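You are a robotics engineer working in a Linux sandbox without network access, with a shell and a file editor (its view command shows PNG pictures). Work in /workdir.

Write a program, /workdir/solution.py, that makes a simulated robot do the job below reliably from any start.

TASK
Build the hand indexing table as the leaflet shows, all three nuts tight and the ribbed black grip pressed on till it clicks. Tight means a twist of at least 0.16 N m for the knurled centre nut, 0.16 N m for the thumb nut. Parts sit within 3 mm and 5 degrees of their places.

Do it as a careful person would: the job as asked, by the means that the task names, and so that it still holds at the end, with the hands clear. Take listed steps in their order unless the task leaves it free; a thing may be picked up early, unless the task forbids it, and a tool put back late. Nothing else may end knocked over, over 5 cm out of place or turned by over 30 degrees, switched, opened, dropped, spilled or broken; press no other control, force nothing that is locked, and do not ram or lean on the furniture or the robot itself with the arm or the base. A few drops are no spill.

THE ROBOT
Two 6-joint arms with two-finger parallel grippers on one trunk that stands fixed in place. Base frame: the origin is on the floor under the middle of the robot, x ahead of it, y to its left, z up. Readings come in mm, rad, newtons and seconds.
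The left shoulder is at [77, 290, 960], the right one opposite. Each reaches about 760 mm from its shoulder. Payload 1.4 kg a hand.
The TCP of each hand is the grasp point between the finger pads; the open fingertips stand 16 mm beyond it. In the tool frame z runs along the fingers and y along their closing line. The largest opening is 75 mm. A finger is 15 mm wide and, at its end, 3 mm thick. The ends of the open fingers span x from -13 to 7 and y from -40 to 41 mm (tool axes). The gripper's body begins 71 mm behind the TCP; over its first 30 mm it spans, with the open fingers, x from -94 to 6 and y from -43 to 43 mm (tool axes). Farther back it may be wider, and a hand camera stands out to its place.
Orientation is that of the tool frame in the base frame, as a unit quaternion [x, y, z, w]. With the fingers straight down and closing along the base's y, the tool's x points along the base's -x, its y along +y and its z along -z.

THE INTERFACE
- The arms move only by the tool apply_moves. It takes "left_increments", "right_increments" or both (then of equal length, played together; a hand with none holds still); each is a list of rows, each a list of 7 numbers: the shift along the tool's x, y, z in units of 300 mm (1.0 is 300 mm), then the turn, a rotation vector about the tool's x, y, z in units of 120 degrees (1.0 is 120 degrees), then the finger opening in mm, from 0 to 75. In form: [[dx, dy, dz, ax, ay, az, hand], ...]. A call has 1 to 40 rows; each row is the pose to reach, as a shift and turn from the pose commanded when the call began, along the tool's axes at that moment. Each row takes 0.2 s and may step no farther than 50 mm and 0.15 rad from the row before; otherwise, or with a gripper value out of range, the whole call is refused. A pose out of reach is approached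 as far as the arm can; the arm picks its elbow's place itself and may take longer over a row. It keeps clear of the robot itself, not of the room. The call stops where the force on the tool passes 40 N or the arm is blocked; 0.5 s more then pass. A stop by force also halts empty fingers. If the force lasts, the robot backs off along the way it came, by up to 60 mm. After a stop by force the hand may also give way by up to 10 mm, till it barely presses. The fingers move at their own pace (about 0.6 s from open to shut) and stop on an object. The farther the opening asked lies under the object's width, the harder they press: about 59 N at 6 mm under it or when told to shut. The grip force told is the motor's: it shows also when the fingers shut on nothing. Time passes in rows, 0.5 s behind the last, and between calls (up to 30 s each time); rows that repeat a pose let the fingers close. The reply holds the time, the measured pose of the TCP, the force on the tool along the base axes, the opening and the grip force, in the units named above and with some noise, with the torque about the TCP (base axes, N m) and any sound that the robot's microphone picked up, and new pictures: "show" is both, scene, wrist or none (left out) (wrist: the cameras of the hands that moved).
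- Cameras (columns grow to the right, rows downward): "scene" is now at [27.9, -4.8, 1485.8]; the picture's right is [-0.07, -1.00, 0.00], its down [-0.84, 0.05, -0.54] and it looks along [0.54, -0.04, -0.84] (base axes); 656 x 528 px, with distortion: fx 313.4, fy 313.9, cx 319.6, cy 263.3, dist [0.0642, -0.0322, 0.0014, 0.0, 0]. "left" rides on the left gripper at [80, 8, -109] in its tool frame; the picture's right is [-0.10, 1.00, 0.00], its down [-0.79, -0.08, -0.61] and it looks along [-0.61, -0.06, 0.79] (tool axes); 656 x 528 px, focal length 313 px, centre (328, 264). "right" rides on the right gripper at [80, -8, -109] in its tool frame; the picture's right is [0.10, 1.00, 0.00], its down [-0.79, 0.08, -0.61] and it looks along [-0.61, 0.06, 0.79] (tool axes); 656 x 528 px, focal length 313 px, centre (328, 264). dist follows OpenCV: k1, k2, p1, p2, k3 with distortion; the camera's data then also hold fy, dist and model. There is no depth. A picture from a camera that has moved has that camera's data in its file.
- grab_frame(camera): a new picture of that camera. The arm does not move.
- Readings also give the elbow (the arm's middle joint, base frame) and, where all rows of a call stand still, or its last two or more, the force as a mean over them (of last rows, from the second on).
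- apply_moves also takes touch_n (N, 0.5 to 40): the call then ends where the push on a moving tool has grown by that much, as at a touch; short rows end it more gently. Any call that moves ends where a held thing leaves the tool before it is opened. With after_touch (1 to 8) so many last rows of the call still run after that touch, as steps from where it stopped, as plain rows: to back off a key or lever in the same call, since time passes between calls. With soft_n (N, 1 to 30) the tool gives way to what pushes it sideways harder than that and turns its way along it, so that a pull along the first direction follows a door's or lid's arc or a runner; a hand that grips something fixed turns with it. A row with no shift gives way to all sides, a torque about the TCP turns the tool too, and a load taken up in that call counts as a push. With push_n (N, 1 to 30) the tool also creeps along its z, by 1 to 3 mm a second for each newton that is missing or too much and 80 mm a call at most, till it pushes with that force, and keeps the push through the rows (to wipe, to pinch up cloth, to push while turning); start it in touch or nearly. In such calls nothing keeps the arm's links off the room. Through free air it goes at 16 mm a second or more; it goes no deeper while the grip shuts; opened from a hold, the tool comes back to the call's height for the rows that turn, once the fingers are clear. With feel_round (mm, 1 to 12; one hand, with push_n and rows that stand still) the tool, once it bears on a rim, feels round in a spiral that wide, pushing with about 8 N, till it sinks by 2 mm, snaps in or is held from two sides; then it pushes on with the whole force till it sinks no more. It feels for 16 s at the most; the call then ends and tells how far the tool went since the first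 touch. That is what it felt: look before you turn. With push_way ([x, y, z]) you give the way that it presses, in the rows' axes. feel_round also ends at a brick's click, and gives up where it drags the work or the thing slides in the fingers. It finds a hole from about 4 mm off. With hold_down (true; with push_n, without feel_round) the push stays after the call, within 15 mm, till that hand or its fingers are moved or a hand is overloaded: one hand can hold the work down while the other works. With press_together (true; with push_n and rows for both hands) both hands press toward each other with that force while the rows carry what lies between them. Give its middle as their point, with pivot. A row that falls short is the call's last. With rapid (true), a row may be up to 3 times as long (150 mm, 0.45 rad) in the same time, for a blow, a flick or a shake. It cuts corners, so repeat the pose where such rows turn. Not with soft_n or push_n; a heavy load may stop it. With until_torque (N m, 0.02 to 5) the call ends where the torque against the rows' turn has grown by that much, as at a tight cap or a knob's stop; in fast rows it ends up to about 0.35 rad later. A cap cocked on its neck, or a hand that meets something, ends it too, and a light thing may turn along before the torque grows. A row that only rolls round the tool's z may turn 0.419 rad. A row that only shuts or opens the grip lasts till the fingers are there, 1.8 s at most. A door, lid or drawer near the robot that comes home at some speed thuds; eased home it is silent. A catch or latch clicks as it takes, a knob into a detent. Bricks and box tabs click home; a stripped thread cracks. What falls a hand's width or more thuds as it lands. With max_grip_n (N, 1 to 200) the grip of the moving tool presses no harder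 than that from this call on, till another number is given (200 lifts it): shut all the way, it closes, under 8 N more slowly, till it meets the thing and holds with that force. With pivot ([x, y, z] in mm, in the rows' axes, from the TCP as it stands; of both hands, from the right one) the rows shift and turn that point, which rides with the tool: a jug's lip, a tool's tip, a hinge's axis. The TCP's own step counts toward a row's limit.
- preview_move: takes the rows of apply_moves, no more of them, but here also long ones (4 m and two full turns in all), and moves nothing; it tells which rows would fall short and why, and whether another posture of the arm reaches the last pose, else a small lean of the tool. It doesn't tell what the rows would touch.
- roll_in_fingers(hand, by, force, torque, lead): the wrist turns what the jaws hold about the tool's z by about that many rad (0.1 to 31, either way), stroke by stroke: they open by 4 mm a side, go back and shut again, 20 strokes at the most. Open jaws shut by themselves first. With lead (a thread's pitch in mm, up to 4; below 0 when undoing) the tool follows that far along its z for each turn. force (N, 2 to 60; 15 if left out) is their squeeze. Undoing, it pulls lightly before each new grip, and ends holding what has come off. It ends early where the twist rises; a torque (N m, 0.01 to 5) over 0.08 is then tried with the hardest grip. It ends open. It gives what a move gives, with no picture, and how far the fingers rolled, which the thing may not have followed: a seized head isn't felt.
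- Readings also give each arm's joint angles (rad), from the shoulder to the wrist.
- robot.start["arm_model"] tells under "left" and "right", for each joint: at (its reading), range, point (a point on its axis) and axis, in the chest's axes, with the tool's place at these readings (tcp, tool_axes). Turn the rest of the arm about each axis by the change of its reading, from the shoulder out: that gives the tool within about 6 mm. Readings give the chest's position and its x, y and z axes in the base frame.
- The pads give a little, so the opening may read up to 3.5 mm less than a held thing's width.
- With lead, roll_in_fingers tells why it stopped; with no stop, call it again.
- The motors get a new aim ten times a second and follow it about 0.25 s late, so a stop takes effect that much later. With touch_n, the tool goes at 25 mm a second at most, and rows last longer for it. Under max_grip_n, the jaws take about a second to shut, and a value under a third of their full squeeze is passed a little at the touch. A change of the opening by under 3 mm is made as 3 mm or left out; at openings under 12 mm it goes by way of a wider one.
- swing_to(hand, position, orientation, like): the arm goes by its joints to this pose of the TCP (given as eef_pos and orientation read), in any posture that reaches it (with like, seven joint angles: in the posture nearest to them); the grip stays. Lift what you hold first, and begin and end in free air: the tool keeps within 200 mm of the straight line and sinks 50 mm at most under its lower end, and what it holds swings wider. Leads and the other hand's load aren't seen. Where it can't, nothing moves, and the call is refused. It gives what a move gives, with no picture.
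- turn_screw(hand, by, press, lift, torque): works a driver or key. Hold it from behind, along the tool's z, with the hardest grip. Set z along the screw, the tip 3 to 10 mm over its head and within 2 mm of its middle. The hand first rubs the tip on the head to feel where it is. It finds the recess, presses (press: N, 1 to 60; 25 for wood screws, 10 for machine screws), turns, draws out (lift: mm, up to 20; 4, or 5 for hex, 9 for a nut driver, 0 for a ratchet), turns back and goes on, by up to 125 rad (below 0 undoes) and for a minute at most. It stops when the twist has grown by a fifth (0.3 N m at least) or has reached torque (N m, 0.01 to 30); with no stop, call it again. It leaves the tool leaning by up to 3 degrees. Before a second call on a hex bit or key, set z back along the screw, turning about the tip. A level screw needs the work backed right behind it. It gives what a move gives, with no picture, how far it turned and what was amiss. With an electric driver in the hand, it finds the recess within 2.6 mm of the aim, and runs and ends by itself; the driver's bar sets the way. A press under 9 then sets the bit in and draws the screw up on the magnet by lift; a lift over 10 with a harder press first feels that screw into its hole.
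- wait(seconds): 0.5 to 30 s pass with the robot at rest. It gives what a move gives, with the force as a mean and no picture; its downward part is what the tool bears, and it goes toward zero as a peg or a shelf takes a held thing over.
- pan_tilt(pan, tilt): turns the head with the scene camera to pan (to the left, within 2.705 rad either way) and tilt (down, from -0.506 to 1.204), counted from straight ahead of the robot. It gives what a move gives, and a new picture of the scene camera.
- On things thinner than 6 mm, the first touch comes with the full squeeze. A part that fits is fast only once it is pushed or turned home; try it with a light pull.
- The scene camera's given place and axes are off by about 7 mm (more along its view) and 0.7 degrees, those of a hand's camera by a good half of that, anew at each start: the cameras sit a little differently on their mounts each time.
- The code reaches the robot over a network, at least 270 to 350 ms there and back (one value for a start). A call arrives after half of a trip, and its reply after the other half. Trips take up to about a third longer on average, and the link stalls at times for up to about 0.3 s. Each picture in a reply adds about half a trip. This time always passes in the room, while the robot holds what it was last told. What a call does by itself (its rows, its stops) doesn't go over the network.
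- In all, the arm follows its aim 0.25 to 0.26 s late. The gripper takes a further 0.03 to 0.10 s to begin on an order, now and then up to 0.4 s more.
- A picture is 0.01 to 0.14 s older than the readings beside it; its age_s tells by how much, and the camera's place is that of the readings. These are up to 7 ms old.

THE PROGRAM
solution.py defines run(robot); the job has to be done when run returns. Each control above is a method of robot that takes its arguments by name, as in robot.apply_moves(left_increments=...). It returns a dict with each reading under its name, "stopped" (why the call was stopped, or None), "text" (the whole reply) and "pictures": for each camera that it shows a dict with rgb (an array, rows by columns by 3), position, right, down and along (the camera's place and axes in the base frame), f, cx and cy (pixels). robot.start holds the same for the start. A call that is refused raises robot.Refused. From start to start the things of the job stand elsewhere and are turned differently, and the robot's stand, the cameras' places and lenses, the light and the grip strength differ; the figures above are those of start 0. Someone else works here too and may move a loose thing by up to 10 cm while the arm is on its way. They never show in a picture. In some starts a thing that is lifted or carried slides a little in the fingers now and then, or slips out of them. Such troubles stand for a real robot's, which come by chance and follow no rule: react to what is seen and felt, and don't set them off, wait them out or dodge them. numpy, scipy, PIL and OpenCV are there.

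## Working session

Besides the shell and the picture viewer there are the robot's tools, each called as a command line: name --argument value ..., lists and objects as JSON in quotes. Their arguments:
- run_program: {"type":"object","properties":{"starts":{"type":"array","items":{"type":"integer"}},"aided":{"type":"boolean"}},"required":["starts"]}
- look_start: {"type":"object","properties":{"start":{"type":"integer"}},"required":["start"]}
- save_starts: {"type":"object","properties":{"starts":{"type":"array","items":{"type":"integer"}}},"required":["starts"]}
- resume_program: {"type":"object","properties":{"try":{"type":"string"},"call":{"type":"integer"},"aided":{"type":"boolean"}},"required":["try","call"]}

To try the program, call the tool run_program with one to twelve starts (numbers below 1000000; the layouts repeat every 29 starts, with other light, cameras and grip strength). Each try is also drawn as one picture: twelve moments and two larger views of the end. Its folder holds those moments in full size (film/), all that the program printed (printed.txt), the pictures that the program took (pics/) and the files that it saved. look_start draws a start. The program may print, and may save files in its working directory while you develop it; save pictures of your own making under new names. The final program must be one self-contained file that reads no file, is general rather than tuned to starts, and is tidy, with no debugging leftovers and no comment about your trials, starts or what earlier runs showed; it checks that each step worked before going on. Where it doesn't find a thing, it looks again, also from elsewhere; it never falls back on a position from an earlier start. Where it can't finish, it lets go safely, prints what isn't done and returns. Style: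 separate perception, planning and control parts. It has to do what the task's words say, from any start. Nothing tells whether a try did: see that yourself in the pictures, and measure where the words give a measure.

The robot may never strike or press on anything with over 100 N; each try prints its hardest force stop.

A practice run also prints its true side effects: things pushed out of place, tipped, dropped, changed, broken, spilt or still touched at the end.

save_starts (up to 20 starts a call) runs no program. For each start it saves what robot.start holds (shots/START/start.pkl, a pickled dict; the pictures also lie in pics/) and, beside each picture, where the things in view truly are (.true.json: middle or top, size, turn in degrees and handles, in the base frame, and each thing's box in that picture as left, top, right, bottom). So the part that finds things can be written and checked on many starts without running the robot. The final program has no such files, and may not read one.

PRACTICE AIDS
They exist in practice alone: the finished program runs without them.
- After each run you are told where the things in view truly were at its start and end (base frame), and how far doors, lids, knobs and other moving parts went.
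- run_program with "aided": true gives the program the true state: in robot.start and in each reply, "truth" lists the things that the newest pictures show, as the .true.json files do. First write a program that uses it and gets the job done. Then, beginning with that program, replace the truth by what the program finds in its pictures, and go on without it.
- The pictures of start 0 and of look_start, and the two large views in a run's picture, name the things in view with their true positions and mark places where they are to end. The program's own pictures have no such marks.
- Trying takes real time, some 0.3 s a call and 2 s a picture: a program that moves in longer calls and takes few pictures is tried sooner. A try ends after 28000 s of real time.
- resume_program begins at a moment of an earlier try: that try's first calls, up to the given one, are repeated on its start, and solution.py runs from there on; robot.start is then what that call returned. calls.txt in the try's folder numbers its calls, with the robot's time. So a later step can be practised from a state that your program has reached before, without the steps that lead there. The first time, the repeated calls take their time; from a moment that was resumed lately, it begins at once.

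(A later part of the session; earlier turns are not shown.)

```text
centre nut: the fingers closed to 0.0 mm instead of 31
centre nut: the fingers closed to 0.0 mm instead of 31
The table is built.

start 122: the program ran to its end; ended at 2195 s after 758 calls; force stops 0; side effects: wt nut on the floor; picture: runs/036_start122/film.png
truly, at the start (base frame, mm): thrust bearing middle [384.0, -12.0, 748.0], turned -23.0 degrees; worm wheel middle [580.0, 349.0, 755.0], turned 12.0 degrees; slotted face plate middle [531.0, 186.0, 753.0], turned 168.0 degrees; worm shaft middle [517.0, -106.0, 760.0], turned -3.0 degrees; half shell middle [678.0, -38.0, 748.0], turned -1.0 degrees; saddle clamp middle [404.0, 50.0, 748.0], turned -114.0 degrees; half shell middle [632.0, 84.0, 748.0], turned -34.0 degrees; saddle clamp middle [347.0, 141.0, 748.0], turned -111.0 degrees; thumb nut middle [391.0, -292.0, 747.0], turned -36.0 degrees; thumb nut middle [445.0, 4.0, 747.0], turned 178.0 degrees; knurled centre nut middle [330.0, 231.0, 747.0], turned -11.0 degrees; ribbed hand grip middle [440.0, -138.0, 764.0], turned -103.0 degrees; knob holder middle [439.0, -139.0, 744.0], turned -103.0 degrees; worm holder middle [518.0, -96.0, 751.0], turned -96.0 degrees; sample gear middle [455.0, -388.0, 749.0], turned -90.0 degrees
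truly, at the end (base frame, mm): worm wheel middle [555.0, 73.0, 786.0], turned -20.0 degrees; slotted face plate middle [555.0, 73.0, 814.0], turned -179.0 degrees; worm shaft middle [511.0, 64.0, 777.0], turned 0.0 degrees; saddle clamp middle [511.0, 29.0, 785.0], turned -90.0 degrees; half shell middle [511.0, 117.0, 769.0], turned -90.0 degrees; saddle clamp middle [511.0, 117.0, 785.0], turned 91.0 degrees; thumb nut middle [494.0, 29.0, 800.0], turned 131.0 degrees; thumb nut middle [494.0, 117.0, 800.0], turned -15.0 degrees; ribbed hand grip middle [511.0, 1.0, 777.0], turned 0.0 degrees; brown sample mailer left front ear middle [365.0, -563.0, 741.0], turned to -0.0 degrees (shut 90.0, open 0.0); sample gear middle [455.0, -388.0, 749.0], turned -90.0 degrees; brown sample mailer left inner wall middle [450.0, -487.0, 741.0], turned to 0.0 degrees (shut 90.0, open 0.0); brown sample mailer left wall top middle [450.0, -520.0, 741.0], turned to 0.0 degrees (shut 90.0, open 0.0); brown sample mailer left outer wall middle [450.0, -554.0, 741.0], turned to -0.0 degrees (shut 90.0, open 0.0); brown sample mailer front wall middle [364.0, -683.0, 741.0], turned to 0.0 degrees (shut 90.0, open 0.0); brown sample mailer left back ear middle [536.0, -563.0, 741.0], turned to 0.0 degrees (shut 90.0, open 0.0)
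truly, parts that move: brown sample mailer left front ear turns from 90 (shut) to 0 (open) degrees: -0 at the start, -0 to -0 on the way, -0 at the end; brown sample mailer left inner wall turns from 90 (shut) to 0 (open) degrees: 0 at the start, 0 to 0 on the way, 0 at the end; brown sample mailer left wall top turns from 90 (shut) to 0 (open) degrees: 0 at the start, 0 to 0 on the way, 0 at the end; brown sample mailer left outer wall turns from 90 (shut) to 0 (open) degrees: -0 at the start, -0 to -0 on the way, -0 at the end; brown sample mailer front wall turns from 90 (shut) to 0 (open) degrees: 0 at the start, 0 to 0 on the way, 0 at the end; brown sample mailer left back ear turns from 90 (shut) to 0 (open) degrees: 0 at the start, 0 to 0 on the way, 0 at the end
making ready: it doesn't lie as it did a moment ago
hand grip: let go on purpose
hand grip: the right arm stopped: stopped in row 29 (right hand): the held thing left the tool; the commanded pose is now the measured one
centre nut: let go on purpose
centre nut: the centre nut isn't to be found
centre nut: the centre nut isn't to be found
centre nut: it is gone
centre nut: it is gone
centre nut: it is gone
centre nut: it is gone
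centre nut: it is gone
centre nut: it is gone
centre nut: it is gone
centre nut: given up
Not fitted: centre nut

start 123: the program ran to its end; ended at 1672 s after 620 calls; force stops 0; side effects: none; picture: runs/036_start123/film.png
truly, at the start (base frame, mm): thrust bearing middle [261.0, 295.0, 748.0], turned -104.0 degrees; worm wheel middle [357.0, 234.0, 755.0], turned -111.0 degrees; slotted face plate middle [501.0, 206.0, 753.0], turned 59.0 degrees; worm shaft middle [426.0, -114.0, 760.0], turned -29.0 degrees; half shell middle [292.0, -230.0, 748.0], turned 147.0 degrees; saddle clamp middle [283.0, 83.0, 748.0], turned -100.0 degrees; half shell middle [668.0, -212.0, 748.0], turned -18.0 degrees; saddle clamp middle [254.0, -168.0, 748.0], turned -10.0 degrees; thumb nut middle [349.0, -143.0, 747.0], turned -156.0 degrees; thumb nut middle [371.0, -15.0, 747.0], turned 90.0 degrees; knurled centre nut middle [275.0, -66.0, 747.0], turned 127.0 degrees; ribbed hand grip middle [474.0, -267.0, 764.0], turned -70.0 degrees; worm holder middle [431.0, -106.0, 751.0], turned -122.0 degrees; knob holder middle [474.0, -268.0, 744.0], turned -70.0 degrees; sample gear middle [355.0, -388.0, 749.0], turned -90.0 degrees; hand table leaflet middle [701.0, 61.0, 873.0], turned -93.0 degrees
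truly, at the end (base frame, mm): thrust bearing middle [455.0, 73.0, 762.0], turned 137.0 degrees; worm wheel middle [455.0, 73.0, 786.0], turned -140.0 degrees; slotted face plate middle [455.0, 73.0, 814.0], turned 1.0 degrees; worm shaft middle [411.0, 64.0, 777.0], turned -180.0 degrees; half shell middle [411.0, 29.0, 769.0], turned 90.0 degrees; saddle clamp middle [411.0, 29.0, 785.0], turned -90.0 degrees; half shell middle [411.0, 117.0, 769.0], turned -90.0 degrees; saddle clamp middle [411.0, 117.0, 785.0], turned 90.0 degrees; thumb nut middle [394.0, 29.0, 800.0], turned -17.0 degrees; thumb nut middle [394.0, 117.0, 800.0], turned -87.0 degrees; knurled centre nut middle [455.0, 73.0, 834.0], turned 60.0 degrees; ribbed hand grip middle [411.0, 1.0, 777.0], turned 0.0 degrees; sample gear middle [355.0, -388.0, 749.0], turned -90.0 degrees; brown sample mailer left inner wall middle [350.0, -487.0, 741.0], turned to 0.0 degrees (shut 90.0, open 0.0); brown sample mailer left front ear middle [264.0, -563.0, 741.0], turned to -0.0 degrees (shut 90.0, open 0.0); brown sample mailer left wall top middle [350.0, -520.0, 741.0], turned to 0.0 degrees (shut 90.0, open 0.0)
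truly, parts that move: brown sample mailer left inner wall turns from 90 (shut) to 0 (open) degrees: 0 at the start, 0 to 0 on the way, 0 at the end; brown sample mailer left wall top turns from 90 (shut) to 0 (open) degrees: 0 at the start, 0 to 0 on the way, 0 at the end; brown sample mailer left front ear turns from 90 (shut) to 0 (open) degrees: -0 at the start, -0 to -0 on the way, -0 at the end
hand grip: let go on purpose
hand grip: there is no free way for the left arm
The table is built.
```

```bash
cd /workdir; wc -l src/*.py; cat src/j_job.py
```

```text
   204 src/a_geometry.py
   154 src/b_models.py
   281 src/c_vision.py
   130 src/d_parts.py
   130 src/e_arm_model.py
   326 src/f_world.py
   135 src/fx_hunt.py
   433 src/g_planning.py
   178 src/h_control.py
   362 src/i_skills.py
   296 src/j_job.py
  2629 total


# ======================================================================================
# The job: the leaflet's steps in their order, each taken up again after a trouble
# ======================================================================================

ATTEMPTS = 10  # troubles in one step
MOVES = 30  # things done in one step
SEARCHES = 2  # of the whole bench for one part
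SETBACKS = (Trouble, ValueError)  # the latter comes from a fit or a plan that has no numerical solution


class Job:
    def __init__(self, robot):
        self.robot, self.world = robot, World()
        self.hands = Hands(robot, self.world)

    def overview(self, pan=0.05, tilt=1.0):
        view = View(self.robot.pan_tilt(pan=pan, tilt=tilt)["pictures"]["scene"])
        return view, [body for arm in self.hands.arms for body in arm.bodies()]

    def get_ready(self):
        for arm in self.hands.arms:
            Eye(arm, View(self.robot.start["pictures"][arm.side]), self.world).see_hand()
            arm.glide([arm.model.joints(self.hands.park_pose(arm))], 75)
        for pan, tilt in ((0.05, 1.0), (0.25, 0.9), (-0.2, 0.9), (0.05, 0.75)):
            view, hands = self.overview(pan, tilt)
            if self.world.find_fixtures(view, hands):
                break
        else:
            raise Trouble("the table's base and the leaflet aren't to be seen")
        self.world.survey(view, hands)
        for arm in self.hands.arms:
            self.calibrate(arm)
            self.hands.park()

    def calibrate(self, arm):
        """Lets a hand look at the base from several sides."""
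        target, good = carry(self.world.base, [-15, 0, 15]), 0
        for yaw, distance in ((0, 270), (0, 230), (60, 230), (25, 210), (-60, 230), (-25, 210), (0, 200), (40, 250)):
            planner = self.hands.planner(arm)
            views = [planner.outlook(target, distance, yaw, lean) for lean in range(5 + 15 * (good % 2), 50, 5)]
            views = [T for T in views if np.isfinite(planner.strain(T)) and planner.clearance(T, 75) > 8]
            if views and good < 5:
                self.hands.travel(arm, views[0])
                eye = Eye(arm, arm.view(), self.world)
                good += eye.see_base()
                eye.see_hand()
        if good < 3:
            raise Trouble(f"the {arm.side} camera doesn't make out the base")

    def inspect(self):
        """Lets a hand's camera check a part that only the head has seen; tells whether there was one."""
        part = min((part for part in self.world.parts if part.loose and not part.checked),
                   key=lambda part: part.T[1, 3], default=None)
        if part:
            point = part.middle
            eye = self.hands.look_at(point)
            if eye:
                eye.see_around(point, but=part)
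            part.checked = True
            if eye and not (eye.see_part(part, 30) or eye.see_part(part, 120)):
                part.lose(None)
        return part is not None

    def leads(self, part):
        """Points near which a lost part may lie: where it was, where the head sees its like, and where it doesn't
        see well."""
        if part.last is not None:
            yield np.r_[carry(part.last, part.kind.shape.middle)[:2], BENCH + 20]
        for pan in (0.05, -0.3, 0.35):
            self.hands.park()
            view, hands = self.overview(pan)
            hunt = Hunt(part, self.world)
            hunt.add(view, [(shape, inv(view.T) @ T) for shape, T in self.world.bodies(part) + hands])
            yield from hunt.spots(self.world.base[:3, 3], 480)[:2]
        for x, y in ((60, 110), (60, -110), (-110, 0), (-160, 250), (-160, -250), (40, -300), (40, 280)):
            yield self.world.base[:3, 3] + [x, y, 20]

    def finds(self, part, likely):
        """What the hands' cameras find along the leads; each place is searched once."""
        searched = []
        for point in (point for point in self.leads(part) if is_new(point, searched, 30)):
            wide = self.hands.hunt(part, point)
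            for spot in (spot for spot in wide.spots(point, 140) if is_new(spot, searched, 20)):
                searched.append(spot)
                yield (self.hands.hunt(part, spot) if is_new(spot, [point], 50) else wide).find(spot, likely)
            searched.append(point)

    def find(self, part):
        """Looks for a part whose place isn't known, first on its seat if it was lost on the way in there."""
        kind, likely = part.kind, [] if part.last is None else [part.last]
        for seat in self.world.open_seats(part) if likely else ():
            if np.linalg.norm(np.cross((seat - part.last)[:3, 3], kind.way)) < 15:
                seat, last = nearest(seat @ kind.alike, part.last), part.last
                likely += [shifted(seat, -kind.way * short) for short in np.arange(0, kind.entry + 8, 5)]
                part.T = part.seat = seat
                if self.sits(None, part):
                    part.fitted = not kind.squeeze
                    return
                part.lose(last)
        best = Find(0.3, None)
        for found in self.finds(part, likely):
            best = max(best, found, key=lambda found: found.sureness)
            if best.sureness > 0.45:
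                break
        if best.T is None:
            part.sought += 1
            raise Trouble(f"the {kind.name} isn't to be found")
        part.put(best.T)
        log('   FOUND', kind.name, '%.2f' % best.sureness, part.middle.round(0), 'down', part.rest.down, 'perched' if part.perched else '', 'tilt %.0f' % (np.arccos(np.clip(-best.T[2, :3] @ part.rest.down, -1, 1)) / DEG))

    def recover(self):
        """Gets the hands out into free air, and empty."""
        for arm in self.hands.arms:
            if arm.load:
                place = arm.T @ arm.load.T
                with suppress(Stopped):
                    arm.fingers(0)
                if arm.width < arm.load.width - 6:
                    arm.load.part.lose(place)
                    arm.load = None
            if arm.exit:
                self.hands.back_out(arm)
                arm.trust_readings()
            if arm.load:
                stance = self.hands.strategist.laying(arm)
                if stance is None:
                    raise Trouble("there is no place to lay it down")
                self.hands.lay(arm, stance, doubtful=True)

    def sits(self, arm, part, height=0.0):
        """Whether a part is seen on its seat, or no higher over it than given; an arm that is near looks first."""
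        for yaw in (None if arm else 0, 50, -50):
            eye = self.hands.look(arm) if yaw is None else self.hands.look_at(part.seat[:3, 3], yaw)
            short = eye and eye.see_seated(part)
            log('   seat', part.kind.name, short)
            if short is not None and short < height + 2.5:
                return True
        return False

    def check_seat(self, arm, part, height=0.0):
        if not self.sits(arm, part, height):
            part.lose(part.seat)
            raise Trouble("it isn't seen on its seat")

    def install(self, plan):
        """Takes the held part to its seat and leaves it there."""
        hands, arm, part, kind = self.hands, plan.arm, plan.part, plan.part.kind
        put_on = hands.start_nut if kind.squeeze else hands.press_on if kind is GRIP else hands.feed
        for attempt in range(3):
            if attempt or np.linalg.norm(np.cross((plan.goal - arm.T @ arm.load.T)[:3, 3], kind.way)) > 3:
                hands.back_out(arm)
                plan = hands.present(plan)
            arm.exit = plan.place._replace(T=shifted(plan.goal @ inv(arm.load.T), -kind.way * (kind.entry + 8)))
            try:
                put_on(arm, plan.goal)
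                break
            except Miss as miss:
                log('MISS', miss)
                if attempt == 2:
                    raise
        part.T = part.seat = plan.goal
        hands.release(arm, plan.place._replace(back=Z) if kind.squeeze else plan.place)
        self.check_seat(arm, part, kind.entry if kind.squeeze else 0)

    def approach(self, choose):
        """Hovers over parts till the plan that choose() gives suits what the hand's camera sees."""
        plan = choose()
        for _ in range(5):
            if plan is None:
                raise Trouble("there is no way to take it")
            self.hands.hover(plan)
            before, plan = plan, choose()
            if (type(plan) is type(before) and plan.arm is before.arm and plan.part is before.part
                    and np.all(np.less(apart(before.pick.T, plan.pick.T), (15, 0.3)))):
                return plan
        raise Trouble("it shows differently at each look")

    def move(self, choose):
        """Carries out the plan that choose() gives."""
        plan = self.approach(choose)
        arm, part = plan.arm, plan.part
        log('==', part.kind.name, arm.side, 'DRAG' if isinstance(plan, Drag) else 'final' if plan.final else 'STAGE', 'lean %.0f' % (np.arccos(min(1, -plan.pick.T[2, 2])) / DEG), 't', arm.reply['time'])
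        part.mishaps.update({arm.side: 0.4, "drag" if isinstance(plan, Drag) else plan.grasp: 0.6})
        if isinstance(plan, Drag):
            self.hands.drag(plan)
        else:
            self.hands.grasp(plan)
            if plan.final:
                self.install(plan)
                part.fitted = not part.kind.squeeze
            else:
                self.hands.back_out(arm)
                self.hands.lay(arm, plan.place, doubtful=part.overturned or part.perched)
        part.mishaps.clear()

    def find_strays(self):
        """Looks for a lost part that hasn't been looked for yet; tells whether there was one."""
        for part in self.world.parts:
            if part.kind.seats and part.T is None and not part.sought:
                self.find(part)
                return True
        return False

    def square_plate(self):
        """Turns the face plate square if it isn't, with its nut eased; tells whether that had to be done."""
        (plate,), (nut,) = self.world.parts_of(PLATE), self.world.parts_of(CENTRE_NUT)
        eye = self.hands.look_at(plate.seat[:3, 3])
        angle = eye.see_turn(plate) if eye else 0
        log('   plate turned %.1f' % (angle / DEG))
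        if abs(angle) < (3.8 if nut.fitted else 2) * DEG:
            return False
        if nut.fitted:
            nut.fitted = False
            self.hands.rotate(nut, np.pi)
        self.hands.rotate(plate, -angle)
        return True

    def prepare(self):
        """Does one thing that makes the bench ready for building; tells whether there was one to do."""
        strategist = self.hands.strategist
        if self.inspect() or self.find_strays():
            return True
        for part in self.world.parts:
            if part.kind.seats and part.loose and strategist.hemmed_in(part) and strategist.relocate(part):
                self.move(lambda: strategist.relocate(part))
                return True
        return False

    def advance(self, kind):
        """Does one thing that brings the parts of a kind nearer to being fitted; tells whether there was one to do."""
        strategist = self.hands.strategist
        parts = [part for part in self.world.parts_of(kind) if not part.fitted]
        if not parts:
            return kind in (PLATE, CENTRE_NUT) and self.square_plate()
        started, loose = [part for part in parts if part.seat is not None], [part for part in parts if part.loose]
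        if started:
            self.check_seat(self.hands.tighten(started[0]), started[0])
            started[0].fitted = True
        elif self.find_strays():
            pass
        elif not loose:
            if parts[0].sought >= SEARCHES:
                raise Trouble("it is gone")
            self.find(parts[0])
        elif blocking := next(filter(strategist.relocate, strategist.in_the_way(kind)), None):
            self.move(lambda: strategist.relocate(blocking))
        else:
            self.move(lambda: strategist.fetch([part for part in parts if part.loose]))
        return True

    def persist(self, name, action):
        """Repeats an action till it has nothing left to do, and puts things in order after each trouble."""
        troubles, muddled = 0, True
        for _ in range(MOVES):
            try:
                if muddled:
                    self.recover()
                    muddled = False
                if not action():
                    return
                snapshot(self, name)
            except SETBACKS as trouble:
                print(f"{name}: {trouble}")
                log('TROUBLE', trouble)
                troubles, muddled = troubles + 1, True
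                if troubles >= ATTEMPTS:
                    break
        raise Trouble(f"{name}: given up")

    def build(self):
        self.get_ready()
        with suppress(Trouble):
            self.persist("making ready", self.prepare)
        for kind in STEPS:
            self.persist(kind.name, lambda: self.advance(kind))

    def withdraw(self):
        """Leaves nothing in the fingers and takes the hands away from the table."""
        for _ in range(3):
            with suppress(*SETBACKS):
                self.recover()
                self.hands.park()
                return


def run(robot):
    job = Job(robot)
    try:
        job.build()
    except SETBACKS as trouble:
        print(trouble)
    job.withdraw()
    missing = [part.kind.name for part in job.world.parts if part.kind.seats and not part.fitted]
    print("Not fitted: " + ", ".join(missing) if missing else "The table is built.")
```

```bash
cd /workdir; cat src/fx_hunt.py src/f_world.py
```

```text
# ======================================================================================
# Perception IV: a part that has fallen may lie in any way, and on other things
# ======================================================================================

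Shot = namedtuple("Shot", "view others depth gain")
Find = namedtuple("Find", "sureness T")


def is_new(point, others, distance):
    return all(np.linalg.norm((point - other)[:2]) > distance for other in others)


class Hunt:
    """Looks for one lost part in a few pictures together."""

    def __init__(self, part, world):
        self.part, self.shape, self.size, self.world, self.shots = part, part.shape, part.shape.size, world, []

    def add(self, view, others):
        """Takes in a picture, with the known bodies in its camera's frame."""
        depth, explained = view.backdrop(others)
        gain = view.colours[..., [COLOURS.index(colour) for colour in set(self.shape.colours)]].max(-1) - explained
        rays = view.rays(np.moveaxis(np.indices(depth.shape)[::-1], 0, -1)) @ view.T[:3, :3].T
        gain *= self.world.on_bench(view.T[:3, 3] + rays * (BENCH + 15 - view.T[2, 3]) / np.minimum(rays[..., 2:], -0.01))
        wide = 0.8 * np.median(self.size) * view.f / (1.2 * (view.T[2, 3] - BENCH))
        gain = cv2.GaussianBlur(gain, (0, 0), 1.0) - np.maximum(cv2.GaussianBlur(gain, (0, 0), wide), 0)
        self.shots.append(Shot(view, others, depth, gain))

    def gains(self, points):
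        """How much better than the known things the part would explain the colours at points in the room: -1 to 1."""
        total = 0
        for view, _, depth, gain in self.shots:
            ahead = carry(inv(view.T), points)
            pixels = view.project(ahead)
            u, v = np.moveaxis(np.clip(pixels + 0.5, 0, view.size - 1).astype(int), -1, 0)
            total = total + gain[v, u] * (view.shows(pixels) & (depth[v, u] > ahead[..., 2] - 5))
        return total / max(1, len(self.shots))

    @cached_property
    def points(self):
        """Points spread through the part, most of them just under its edges."""
        random, probes = np.random.default_rng(0), self.shape.probes
        a, b = probes[random.integers(len(probes), size=(2, 600))]
        points = a + (b - a) * (0.02 + 0.5 * random.random((600, 1)) ** 3)
        return points[self.shape.distance(points) < 0][:100]

    def guesses(self, centre, radius, count):
        """(score, pose) at which the part's colours suit the pictures, bred from so many random ones; best first."""
        random, middle = np.random.default_rng(0), self.shape.middle
        places = np.mgrid[-radius:radius:4, -radius:radius:4, 6:100:8].reshape(3, -1).T + [*centre[:2], BENCH]
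        places = places[self.world.on_bench(places) & bool(self.shots)]
        weights = np.maximum(self.gains(places), 0) ** 3 * np.exp((BENCH - places[:, 2]) / 40)
        if not weights.any():
            return []
        at = places[random.choice(len(places), count, p=weights / weights.sum())]
        R, rows = Rotation.random(count, random).as_matrix(), np.arange(count)
        for scale in np.geomspace(1, 0.12, 28):
            steps = scale * random.standard_normal((2, count, 12, 3)) * (np.arange(12) > 0)[:, None]
            turned, moved = rot(0.5 * steps[0]) @ R[:, None], at[:, None] + 0.16 * self.size.max() * steps[1]
            points = (self.points - middle) @ turned.transpose(0, 1, 3, 2)
            lowest = BENCH + 0.5 - points[..., 2].min(-1)
            moved[..., 2] = np.maximum(moved[..., 2], lowest)
            scores = self.gains(points + moved[:, :, None]).mean(-1) - 0.002 * (moved[..., 2] - lowest)
            R, at, score = (values[rows, scores.argmax(1)] for values in (turned, moved, scores))
        return [(score[k], pose(at[k] - R[k] @ middle, R[k])) for k in np.argsort(-score)]

    def flat_guesses(self, centre, radius):
        """The poses on the bench that suit the colours best, for each picture and each way of lying."""
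        for view, others, _, _ in self.shots:
            hidden = view.cover(others)
            for rest in self.part.stander.rests:
                found = search(view, self.shape, rest.T, rest.yaws, centre[:2] - radius, centre[:2] + radius, hidden, 1)
                yield from (T for score, T in found if score > 0.3)

    def spots(self, centre, radius):
        """A few points round a centre at which something unknown like the part shows."""
        found = []
        for score, T in self.guesses(centre, radius, 300):
            point = carry(T, self.shape.middle)
            if score > 0.2 and is_new(point, found, self.size.max()) and self.world.on_bench(point):
                log('   spot %.2f' % score, point.round(0))
                found.append(point)
        return found[:3]

    def refine(self, T, shift, turn):
        """A pose that is uncertain by some mm and degrees, fitted to the edges of all pictures; and these fits."""
        cov, fits = spread(np.eye(3), shift, turn), []
        for view, others, _, _ in self.shots:
            guess = inv(view.T) @ T
            both = cov + model_noise(guess, 0.006) + spread(np.eye(3), 0.9, 0.6)
            reach = np.clip(np.sqrt(np.trace(cov[:3, :3]) / 3) * view.f / max(guess[2, 3], 50), 4, 14)
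            fits.append(locate(view, self.shape, guess, both, others, reach))
            gain = cov @ np.linalg.inv(both)
            T = T @ from_twist(gain @ to_twist(inv(guess) @ fits[-1].T))
            cov = cov - gain @ (both - fits[-1].cov) @ gain.T
        return T, fits

    def borne(self, T):
        """Whether the part would lie flat on the bench at a pose, or else touch a known thing."""
        trial = copy(self.part)
        trial.put(T)
        return not trial.perched or any(gap(self.shape, T, *body, 7) < 6 for body in self.world.bodies(self.part))

    def judge(self, T, fits):
        """About how many edges a pose explains, and how sure it is."""
        supports = sorted(fit.support / self.part.kind.crispness for fit in fits if fit.count > 40)
        if len(supports) < 2 or carry(T, self.shape.corners)[:, 2].min() < BENCH - 5:
            return 0, 0
        colour, weight = ramp(self.gains(carry(T, self.points)).mean(), 0.02, 0.3), 1 if self.borne(T) else 0.55
        edges = sum((fit.support - 0.15) * fit.count for fit in fits)
        return weight * colour * edges, weight * colour ** 0.5 * np.mean(supports[-2:])

    def find(self, spot, likely=()):
        """The pose near a spot that suits all pictures best; likely ones are tried besides the guesses."""
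        def distinct(poses, count):
            kept, centre = [], pose(self.shape.middle)
            for T in poses:
                gaps = (apart(nearest(T @ self.part.stander.same, other) @ centre, other @ centre) for other in kept)
                if len(kept) < count and all(distance > 5 or angle > 14 * DEG for distance, angle in gaps):
                    kept.append(T)
            return kept

        def ranked(found):
            return sorted(found, key=lambda pair: -self.judge(*pair)[0])

        radius = 25 + self.size.max() / 3
        guesses = self.guesses(spot, radius, 400)
        starts = distinct([T for score, T in guesses if score > max(0.1, 0.6 * guesses[0][0])], 45)
        starts += [*self.flat_guesses(spot, radius), *likely]
        rough = ranked(self.refine(T, max(3, self.size.max() / 16), 10) for T in starts)
        exact = ranked(self.refine(self.refine(T, 2, 6)[0], 0.7, 2) for T in distinct([T for T, _ in rough], 8))
        log('   hunt', spot.round(0), len(starts), [(np.round(self.judge(*e), 2).tolist(), [round(float(f.support), 2) for f in e[1]]) for e in exact[:3]])
        return Find(self.judge(*exact[0])[1], exact[0][0]) if exact else Find(0, None)


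# ======================================================================================
# Perception III: what lies where on the bench, kept up to date from all three cameras
# ======================================================================================

Match = namedtuple("Match", "quality expected fit")
WORK_AREA = np.array([170, -560]), np.array([850, 620])
APRON = 265  # mm of bench before the spindle


def spread(R, shift, turn):
    """The covariance of a body's twist, from deviations along and about its parent's axes."""
    both = np.kron(np.eye(2), R)
    return both.T @ np.diag(np.r_[np.broadcast_to(shift, 3), np.broadcast_to(turn, 3) * DEG] ** 2) @ both


def model_noise(T, share):
    """What a small error in a body's size does to its pose before the camera."""
    toward = np.r_[inv(T)[:3, 3] * share, 0, 0, 0]
    return np.outer(toward, toward) + spread(np.eye(3), 0.1, 0.08)


def depth_off(T, goal, way, eye):
    """How far a body seen at T is short of goal, given that it is on the way there and that its distance from the
    eye is uncertain."""
    off, ray = (goal - T)[:3, 3], unit(T[:3, 3] - eye)
    across = ray - way * (ray @ way)
    return (off - ray * np.clip(off @ across / (across @ across + 0.03), -7, 7)) @ way


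def nearest(poses, T):
    """Of several poses the one that is turned least from T."""
    return poses[np.einsum("nij,ij->n", poses[:, :3, :3], T[:3, :3]).argmax()]


def level(T, rest):
    """The pose nearest to T in which a body lies as in rest."""
    return pose([*T[:2, 3], rest[2, 3]], rot(Z * heading(T @ inv(rest))) @ rest[:3, :3])


@dataclass(eq=False)
class Part:
    kind: Kind
    T: np.ndarray = None  # None while it is in a hand or its place isn't known
    rest: Rest = None  # the way of lying that it is nearest to
    perched: bool = False  # whether it leans, or lies on something else than the bench
    in_holder: bool = False
    checked: bool = False  # whether a hand's camera has seen it where it is
    sought: int = 0  # how often it has been looked for in vain
    last: np.ndarray = None  # where it was before it was lost
    seat: np.ndarray = None  # the pose on the table that it has been brought to
    fitted: bool = False
    dragged: float = 0.0  # mm in all
    mishaps: Counter = field(default_factory=Counter)  # costs for the arms and grasps that didn't work with it

    def __post_init__(self):
        self.rest = self.stander.rests[0]

    def lose(self, last):
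        self.T, self.last, self.seat, self.fitted = None, last, None, False

    def put(self, T, surely_flat=False):
        """Notes that it is at about a pose."""
        twins, rests = T @ self.stander.same, self.stander.rests
        heights = twins[:, 2, :3] @ np.transpose([rest.down for rest in rests])
        twin, rest = np.unravel_index(heights.argmin(), heights.shape)
        self.rest, T = rests[rest], twins[twin]
        lying, centre = level(T, self.rest.T), pose(self.kind.shape.middle)
        self.perched = not surely_flat and bool(np.any(np.greater(apart(lying @ centre, T @ centre), (3, 9 * DEG))))
        self.T, self.checked, self.sought = T if self.perched else lying, True, 0

    @property
    def stander(self):
        """The kind of the thing that touches the bench."""
        return self.kind.holder if self.in_holder else self.kind

    @property
    def shape(self):
        return self.kind.nested if self.in_holder else self.kind.shape

    @property
    def middle(self):
        return carry(self.T, self.kind.shape.middle)

    @property
    def loose(self):
        return self.T is not None and self.seat is None

    @property
    def overturned(self):
        return self.rest in self.kind.rests[1:]

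    def holds(self):
        """The grasps that suit how it lies, and the turns of the part after which they suit as well."""
        if self.overturned:
            return self.rest.grasps, self.rest.same
        return self.kind.grasps + (self.rest.grasps if self.perched else []), self.kind.same


class World:
    def __init__(self):
        self.base = self.leaflet = None
        self.parts = [Part(kind, in_holder=bool(kind.holder)) for kind in STEPS for _ in kind.seats] + [Part(GEAR)]

    def parts_of(self, kind):
        return [part for part in self.parts if part.kind is kind]

    def bodies(self, but=None):
        """All known bodies in the room; of the part left out, its holder stays."""
        known = [(BASE, self.base), (LEAFLET, self.leaflet)]
        known += [(part.shape, part.T) for part in self.parts if part is not but]
        if but is not None and but.in_holder:
            known.append((but.kind.holder.shape, but.T))
        return [(shape, T) for shape, T in known if T is not None]

    def lift(self, part):
        """Notes that a part is being taken up."""
        if part.in_holder:
            self.parts.append(Part(part.kind.holder, part.T, checked=True))
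            part.in_holder, part.rest = False, part.kind.rests[0]
        part.lose(part.T)

    def on_bench(self, points):
        """Which of some points lie over the part of the bench that is worked on."""
        offsets = (points - self.base[:3, 3])[..., :2]
        return ((offsets > [5 - APRON, -480]) & (offsets < [230, 358])).all(-1)

    def open_seats(self, part):
        """The places on the table that are still to be filled by a part of this kind."""
        taken = [other.seat[:3, 3] for other in self.parts_of(part.kind)
                 if other is not part and other.seat is not None]
        seats = [self.base @ seat for seat in part.kind.seats]
        return [seat for seat in seats if all(np.linalg.norm(seat[:3, 3] - place) > 5 for place in taken)]

    def needed(self, kinds):
        """The bodies that parts of some kinds make up on their way to their seats."""
        return [(kind.shape, shifted(self.base @ seat, -kind.way * short))
                for kind in kinds for seat in kind.seats for short in (0, kind.entry + 6)]

    def foreseen(self, kind):
        """The world as it will be when it is a kind's turn."""
        later = copy(self)
        later.parts = [copy(part) if part.kind in STEPS[:STEPS.index(kind)] else part for part in self.parts]
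        for part in [part for part in later.parts if part not in self.parts and part.seat is None]:
            later.lift(part)
            part.T = part.seat = later.open_seats(part)[0]
        return later

    def find_fixtures(self, view, hands):
        """Finds the base and the leaflet in a picture of the whole bench."""
        camera, on_bench = inv(view.T), pose(BENCH * Z)
        hidden = view.cover([(shape, camera @ T) for shape, T in hands])
        found = search(view, BASE, on_bench, (-0.4, 0.4), *WORK_AREA, hidden, 1)
        if not found or found[0][0] < 0.55:
            return False
        fit = locate(view, BASE, camera @ found[0][1], spread(np.eye(3), [8, 8, 0.1], [0.1, 0.1, 5]), reach=4)
        base = level(view.T @ fit.T, on_bench)
        found = search(view, LEAFLET_FOOT, on_bench, (-0.4, 0.4), base[:2, 3] + [60, -350], base[:2, 3] + [450, 350],
                       hidden | view.cover([(BASE, fit.T)]), 1)
        if not found or fit.support < 0.25:
            return False
        cov = spread(np.eye(3), [8, 15, 0.5], [0.3, 0.3, 3])
        fit = max((locate(view, LEAFLET, camera @ found[0][1] @ pose(y * Y), cov, reach=6)
                   for y in range(-175, 176, 25)), key=lambda fit: fit.support)
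        self.base, self.leaflet = base, level(view.T @ fit.T, on_bench)
        return fit.support > 0.57

    def survey(self, view, hands):
        """Looks over the whole bench for the table's parts, largest first, and then for other things."""
        for part in sorted(self.parts, key=lambda part: -np.prod(part.kind.shape.size) * bool(part.kind.seats)):
            hidden = view.cover([(shape, inv(view.T) @ T) for shape, T in self.bodies() + hands], 1)
            yaws = (-0.9, 0.9) if part.in_holder else part.rest.yaws
            found = search(view, part.shape, part.rest.T, yaws, *WORK_AREA, hidden, 1)
            part.T = next((T for score, T in found if score > 0.4), None)


class Eye:
    """One picture from a hand's camera, and what it tells about the arm and the things in it."""

    def __init__(self, arm, view, world):
        self.arm, self.model, self.view, self.world, self.q = arm, arm.model, view, world, arm.q
        self.model.moved_to(self.q)

    @property
    def camera(self):
        self.view.T = self.model.camera(self.q)
        return self.view.T

    def hand(self):
        tool = inv(self.model.mount())
        return [(finger_shape(round(self.arm.width)), tool), (PALM, tool)]

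    def others(self, part=None, load=True):
        """All that may hide a part, or the base when there is none, in the camera's frame."""
        camera, arm = inv(self.camera), self.arm
        bodies = [(shape, camera @ T) for shape, T in self.world.bodies(part) if part or shape is not BASE]
        if arm.load and load:
            bodies.append((arm.load.part.kind.shape, inv(self.model.mount()) @ arm.load.T))
        return self.hand() + bodies

    def see_hand(self):
        """Corrects the camera's mount by the hand's own edges."""
        marks = hand_marks(round(self.arm.width))
        expected = self.model.expect(lambda x: inv(self.model.mount(x)), spread(np.eye(3), [0.4, 0.4, 0.7], 0.15))
        T, cov, _ = expected
        starts = [None] + [slide(self.view, marks, shifted(T, Z * z), cov, (), 24) for z in (-8, -4, 0, 4, 8)]
        fit = max((fit_edges(self.view, marks, T, cov, start=start) for start in starts), key=lambda fit: fit.support)
        if fit.support > 0.35:
            self.model.learn(expected, fit)
        return fit.support > 0.35

    def expect(self, T, shift=0, turn=0, share=0.001):
        noise = model_noise(inv(self.camera) @ T, share) + spread(T[:3, :3], shift, turn)
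        return self.model.expect(lambda x: inv(self.model.camera(self.q, x)) @ T, noise)

    def see_base(self):
        """Corrects the arm's model by the base; tells whether it was seen well."""
        base, others = self.world.base, self.others()
        expected = self.expect(base)
        T, cov, _ = expected
        fits = [locate(self.view, BASE, T, cov, others)]
        if np.trace(cov[:3, :3]) > 4 ** 2:
            fits += [fit_edges(self.view, BASE, T, cov, self.hand(), (20, 12, 6, 3.5, 2.5), rough)
                     for rough in home_in(self.view, BASE, T, cov, self.view.cover(self.hand()), 3)]
        fit = max(fits, key=lambda fit: fit.support)
        if fit.support > 0.35 and fit.count > 120:
            self.model.learn(expected, fit)
            return True
        return False

    def match(self, part, radius):
        """The best Match for a part that lies on the bench within a radius of where it was."""
        others = [body for body in self.others(part) if not (part.in_holder and body[0] is part.kind.holder.shape)]
        hidden, centre, best = self.view.cover(others), part.middle[:2], Match(0, None, None)
        yaws = heading(part.T) + np.array([-0.7, 0.7]) if part.in_holder else part.rest.yaws
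        found = search(self.view, part.shape, part.rest.T, yaws, centre - radius, centre + radius, hidden, 2)
        for rough in [part.T] + [T for score, T in found if score > 0.35]:
            for twist in part.kind.twists:
                turned = spin(Z, twist * DEG, carry(rough, part.kind.shape.middle)) @ rough
                expected = self.expect(turned, [5, 5, 0.2], [0.3, 0.3, 15], 0.006)
                fit = locate(self.view, part.shape, *expected[:2], others)
                support = fit.support / (1 if part.in_holder else part.kind.crispness)
                if fit.count > 40 and support > 0.25:
                    in_view = 0.3 if fit.count > 300 and support > 0.4 else 0.7
                    quality = support * likeness(self.view, *template(self.view, part.shape, fit.T), hidden, in_view)
                    best = max(best, Match(quality, expected, fit), key=lambda match: match.quality)
        return best

    def see_part(self, part, radius):
        """Finds a loose part within a radius of where it was; tells whether it did."""
        if part.perched:
            return self.see_perched(part)
        match = self.match(part, radius)
        if match.quality <= 0.15:
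            return False
        self.model.learn(match.expected, match.fit)
        seen = level(self.camera @ match.fit.T, part.rest.T)
        part.T, part.checked = seen if part.in_holder else nearest(seen @ part.rest.alike, part.T), True
        return True

    def see_perched(self, part):
        fit = locate(self.view, part.shape, *self.expect(part.T, 1.5, 2, 0.004)[:2], self.others(part))
        seen = fit.support > 0.3 * part.kind.crispness and fit.count > 30
        if seen:
            part.T = self.camera @ fit.T
        return seen

    def vacant(self, part):
        """Whether bare bench shows where a part should lie."""
        points, colour = template(self.view, part.shape, inv(self.camera) @ part.T)
        pixels = self.view.project(points[colour > 0])
        u, v = pixels[self.view.shows(pixels)].round().astype(int).T
        bench = self.view.colours[v, u, 0] * ~self.view.cover(self.others(part))[v, u]
        return bench.sum() > 0.6 * len(pixels)

    def see_around(self, point, but=None):
        """Checks the loose parts round a point; one that has gone from its place and isn't near it is lost."""
        for part in self.world.parts:
            if part is but or not part.loose or np.linalg.norm(part.middle - point) > 140:
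                continue
            middle = carry(inv(self.camera), part.middle)
            if middle[2] > 100 and self.view.shows(self.view.project(middle), 25) and not self.see_part(part, 15):
                if self.vacant(part) and not self.see_part(part, 120):
                    part.lose(part.T)

    def see_load(self):
        """Measures how the held part sits in the fingers; tells whether it was seen there. Its distance from the
        camera shows poorly, so half of that is taken from where it was gripped."""
        load, camera = self.arm.load, inv(self.model.mount())
        shape, others, R = load.part.kind.shape, self.others(load.part, False), load.T[:3, :3]
        firm = locate(self.view, shape, camera @ load.gripped, spread(R, [1.2, 0.5, 1.2], [0.7, 1.5, 0.7]), others)
        slid = locate(self.view, shape, camera @ load.T, spread(R, [4, 0.7, 4], [2, 8, 2]), others)
        fit = slid if slid.support > firm.support + 0.06 else firm
        if fit.support < 0.4:
            swung = max((locate(self.view, shape, camera @ T, spread(T[:3, :3], [3, 0.7, 3], [2, 6, 2]), others)
                         for T in spin(Y, np.arange(-60, 61, 10) * DEG, 10 * Z) @ load.first),
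                        key=lambda fit: fit.support * (fit.count > 40))
            if swung.count > 40 and swung.support > max(0.35, fit.support + 0.12):
                fit, load.gripped = swung, inv(camera) @ swung.T
        if fit.support < 0.22:
            return False
        ray = unit(fit.T[:3, 3])
        load.T = inv(camera) @ shifted(fit.T, 0.5 * ray * (ray @ (camera @ load.gripped - fit.T)[:3, 3]))
        if fit is slid:
            load.gripped = load.T
        return True

    def see_seated(self, part):
        """How far a part is short of its seat; None unless it is seen straight on the way there."""
        kind, others = part.kind, self.others(part)
        fits = [locate(self.view, kind.shape, *self.expect(shifted(part.seat, -kind.way * short),
                                                           0.5 + 2 * np.abs(kind.way), 0.7, 0.003)[:2], others)
                for short in np.arange(0, min(kind.entry, 30) + 1, 5)]
        best = max(fits, key=lambda fit: fit.support * (fit.count > 30))
        askew = locate(self.view, kind.shape, *self.expect(part.seat, 3, 5, 0.004)[:2], others)
        if best.count <= 30 or best.support < max(0.22, askew.support - 0.16):
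            return None
        return depth_off(self.camera @ best.T, part.seat, kind.way, self.camera[:3, 3])

    def see_turn(self, part):
        """The angle by which a seated part is turned about the vertical from the nearest heading that it may have."""
        others = self.others(part)
        fit = max((locate(self.view, part.shape, *self.expect(T, 0.7, [0.5, 0.5, 6], 0.003)[:2], others)
                   for T in part.seat @ spin(Z, np.multiply(part.kind.twists, DEG))), key=lambda fit: fit.support)
        return wrap(heading(self.camera @ fit.T) - heading(part.seat), 2 * np.pi / len(part.kind.alike))
```

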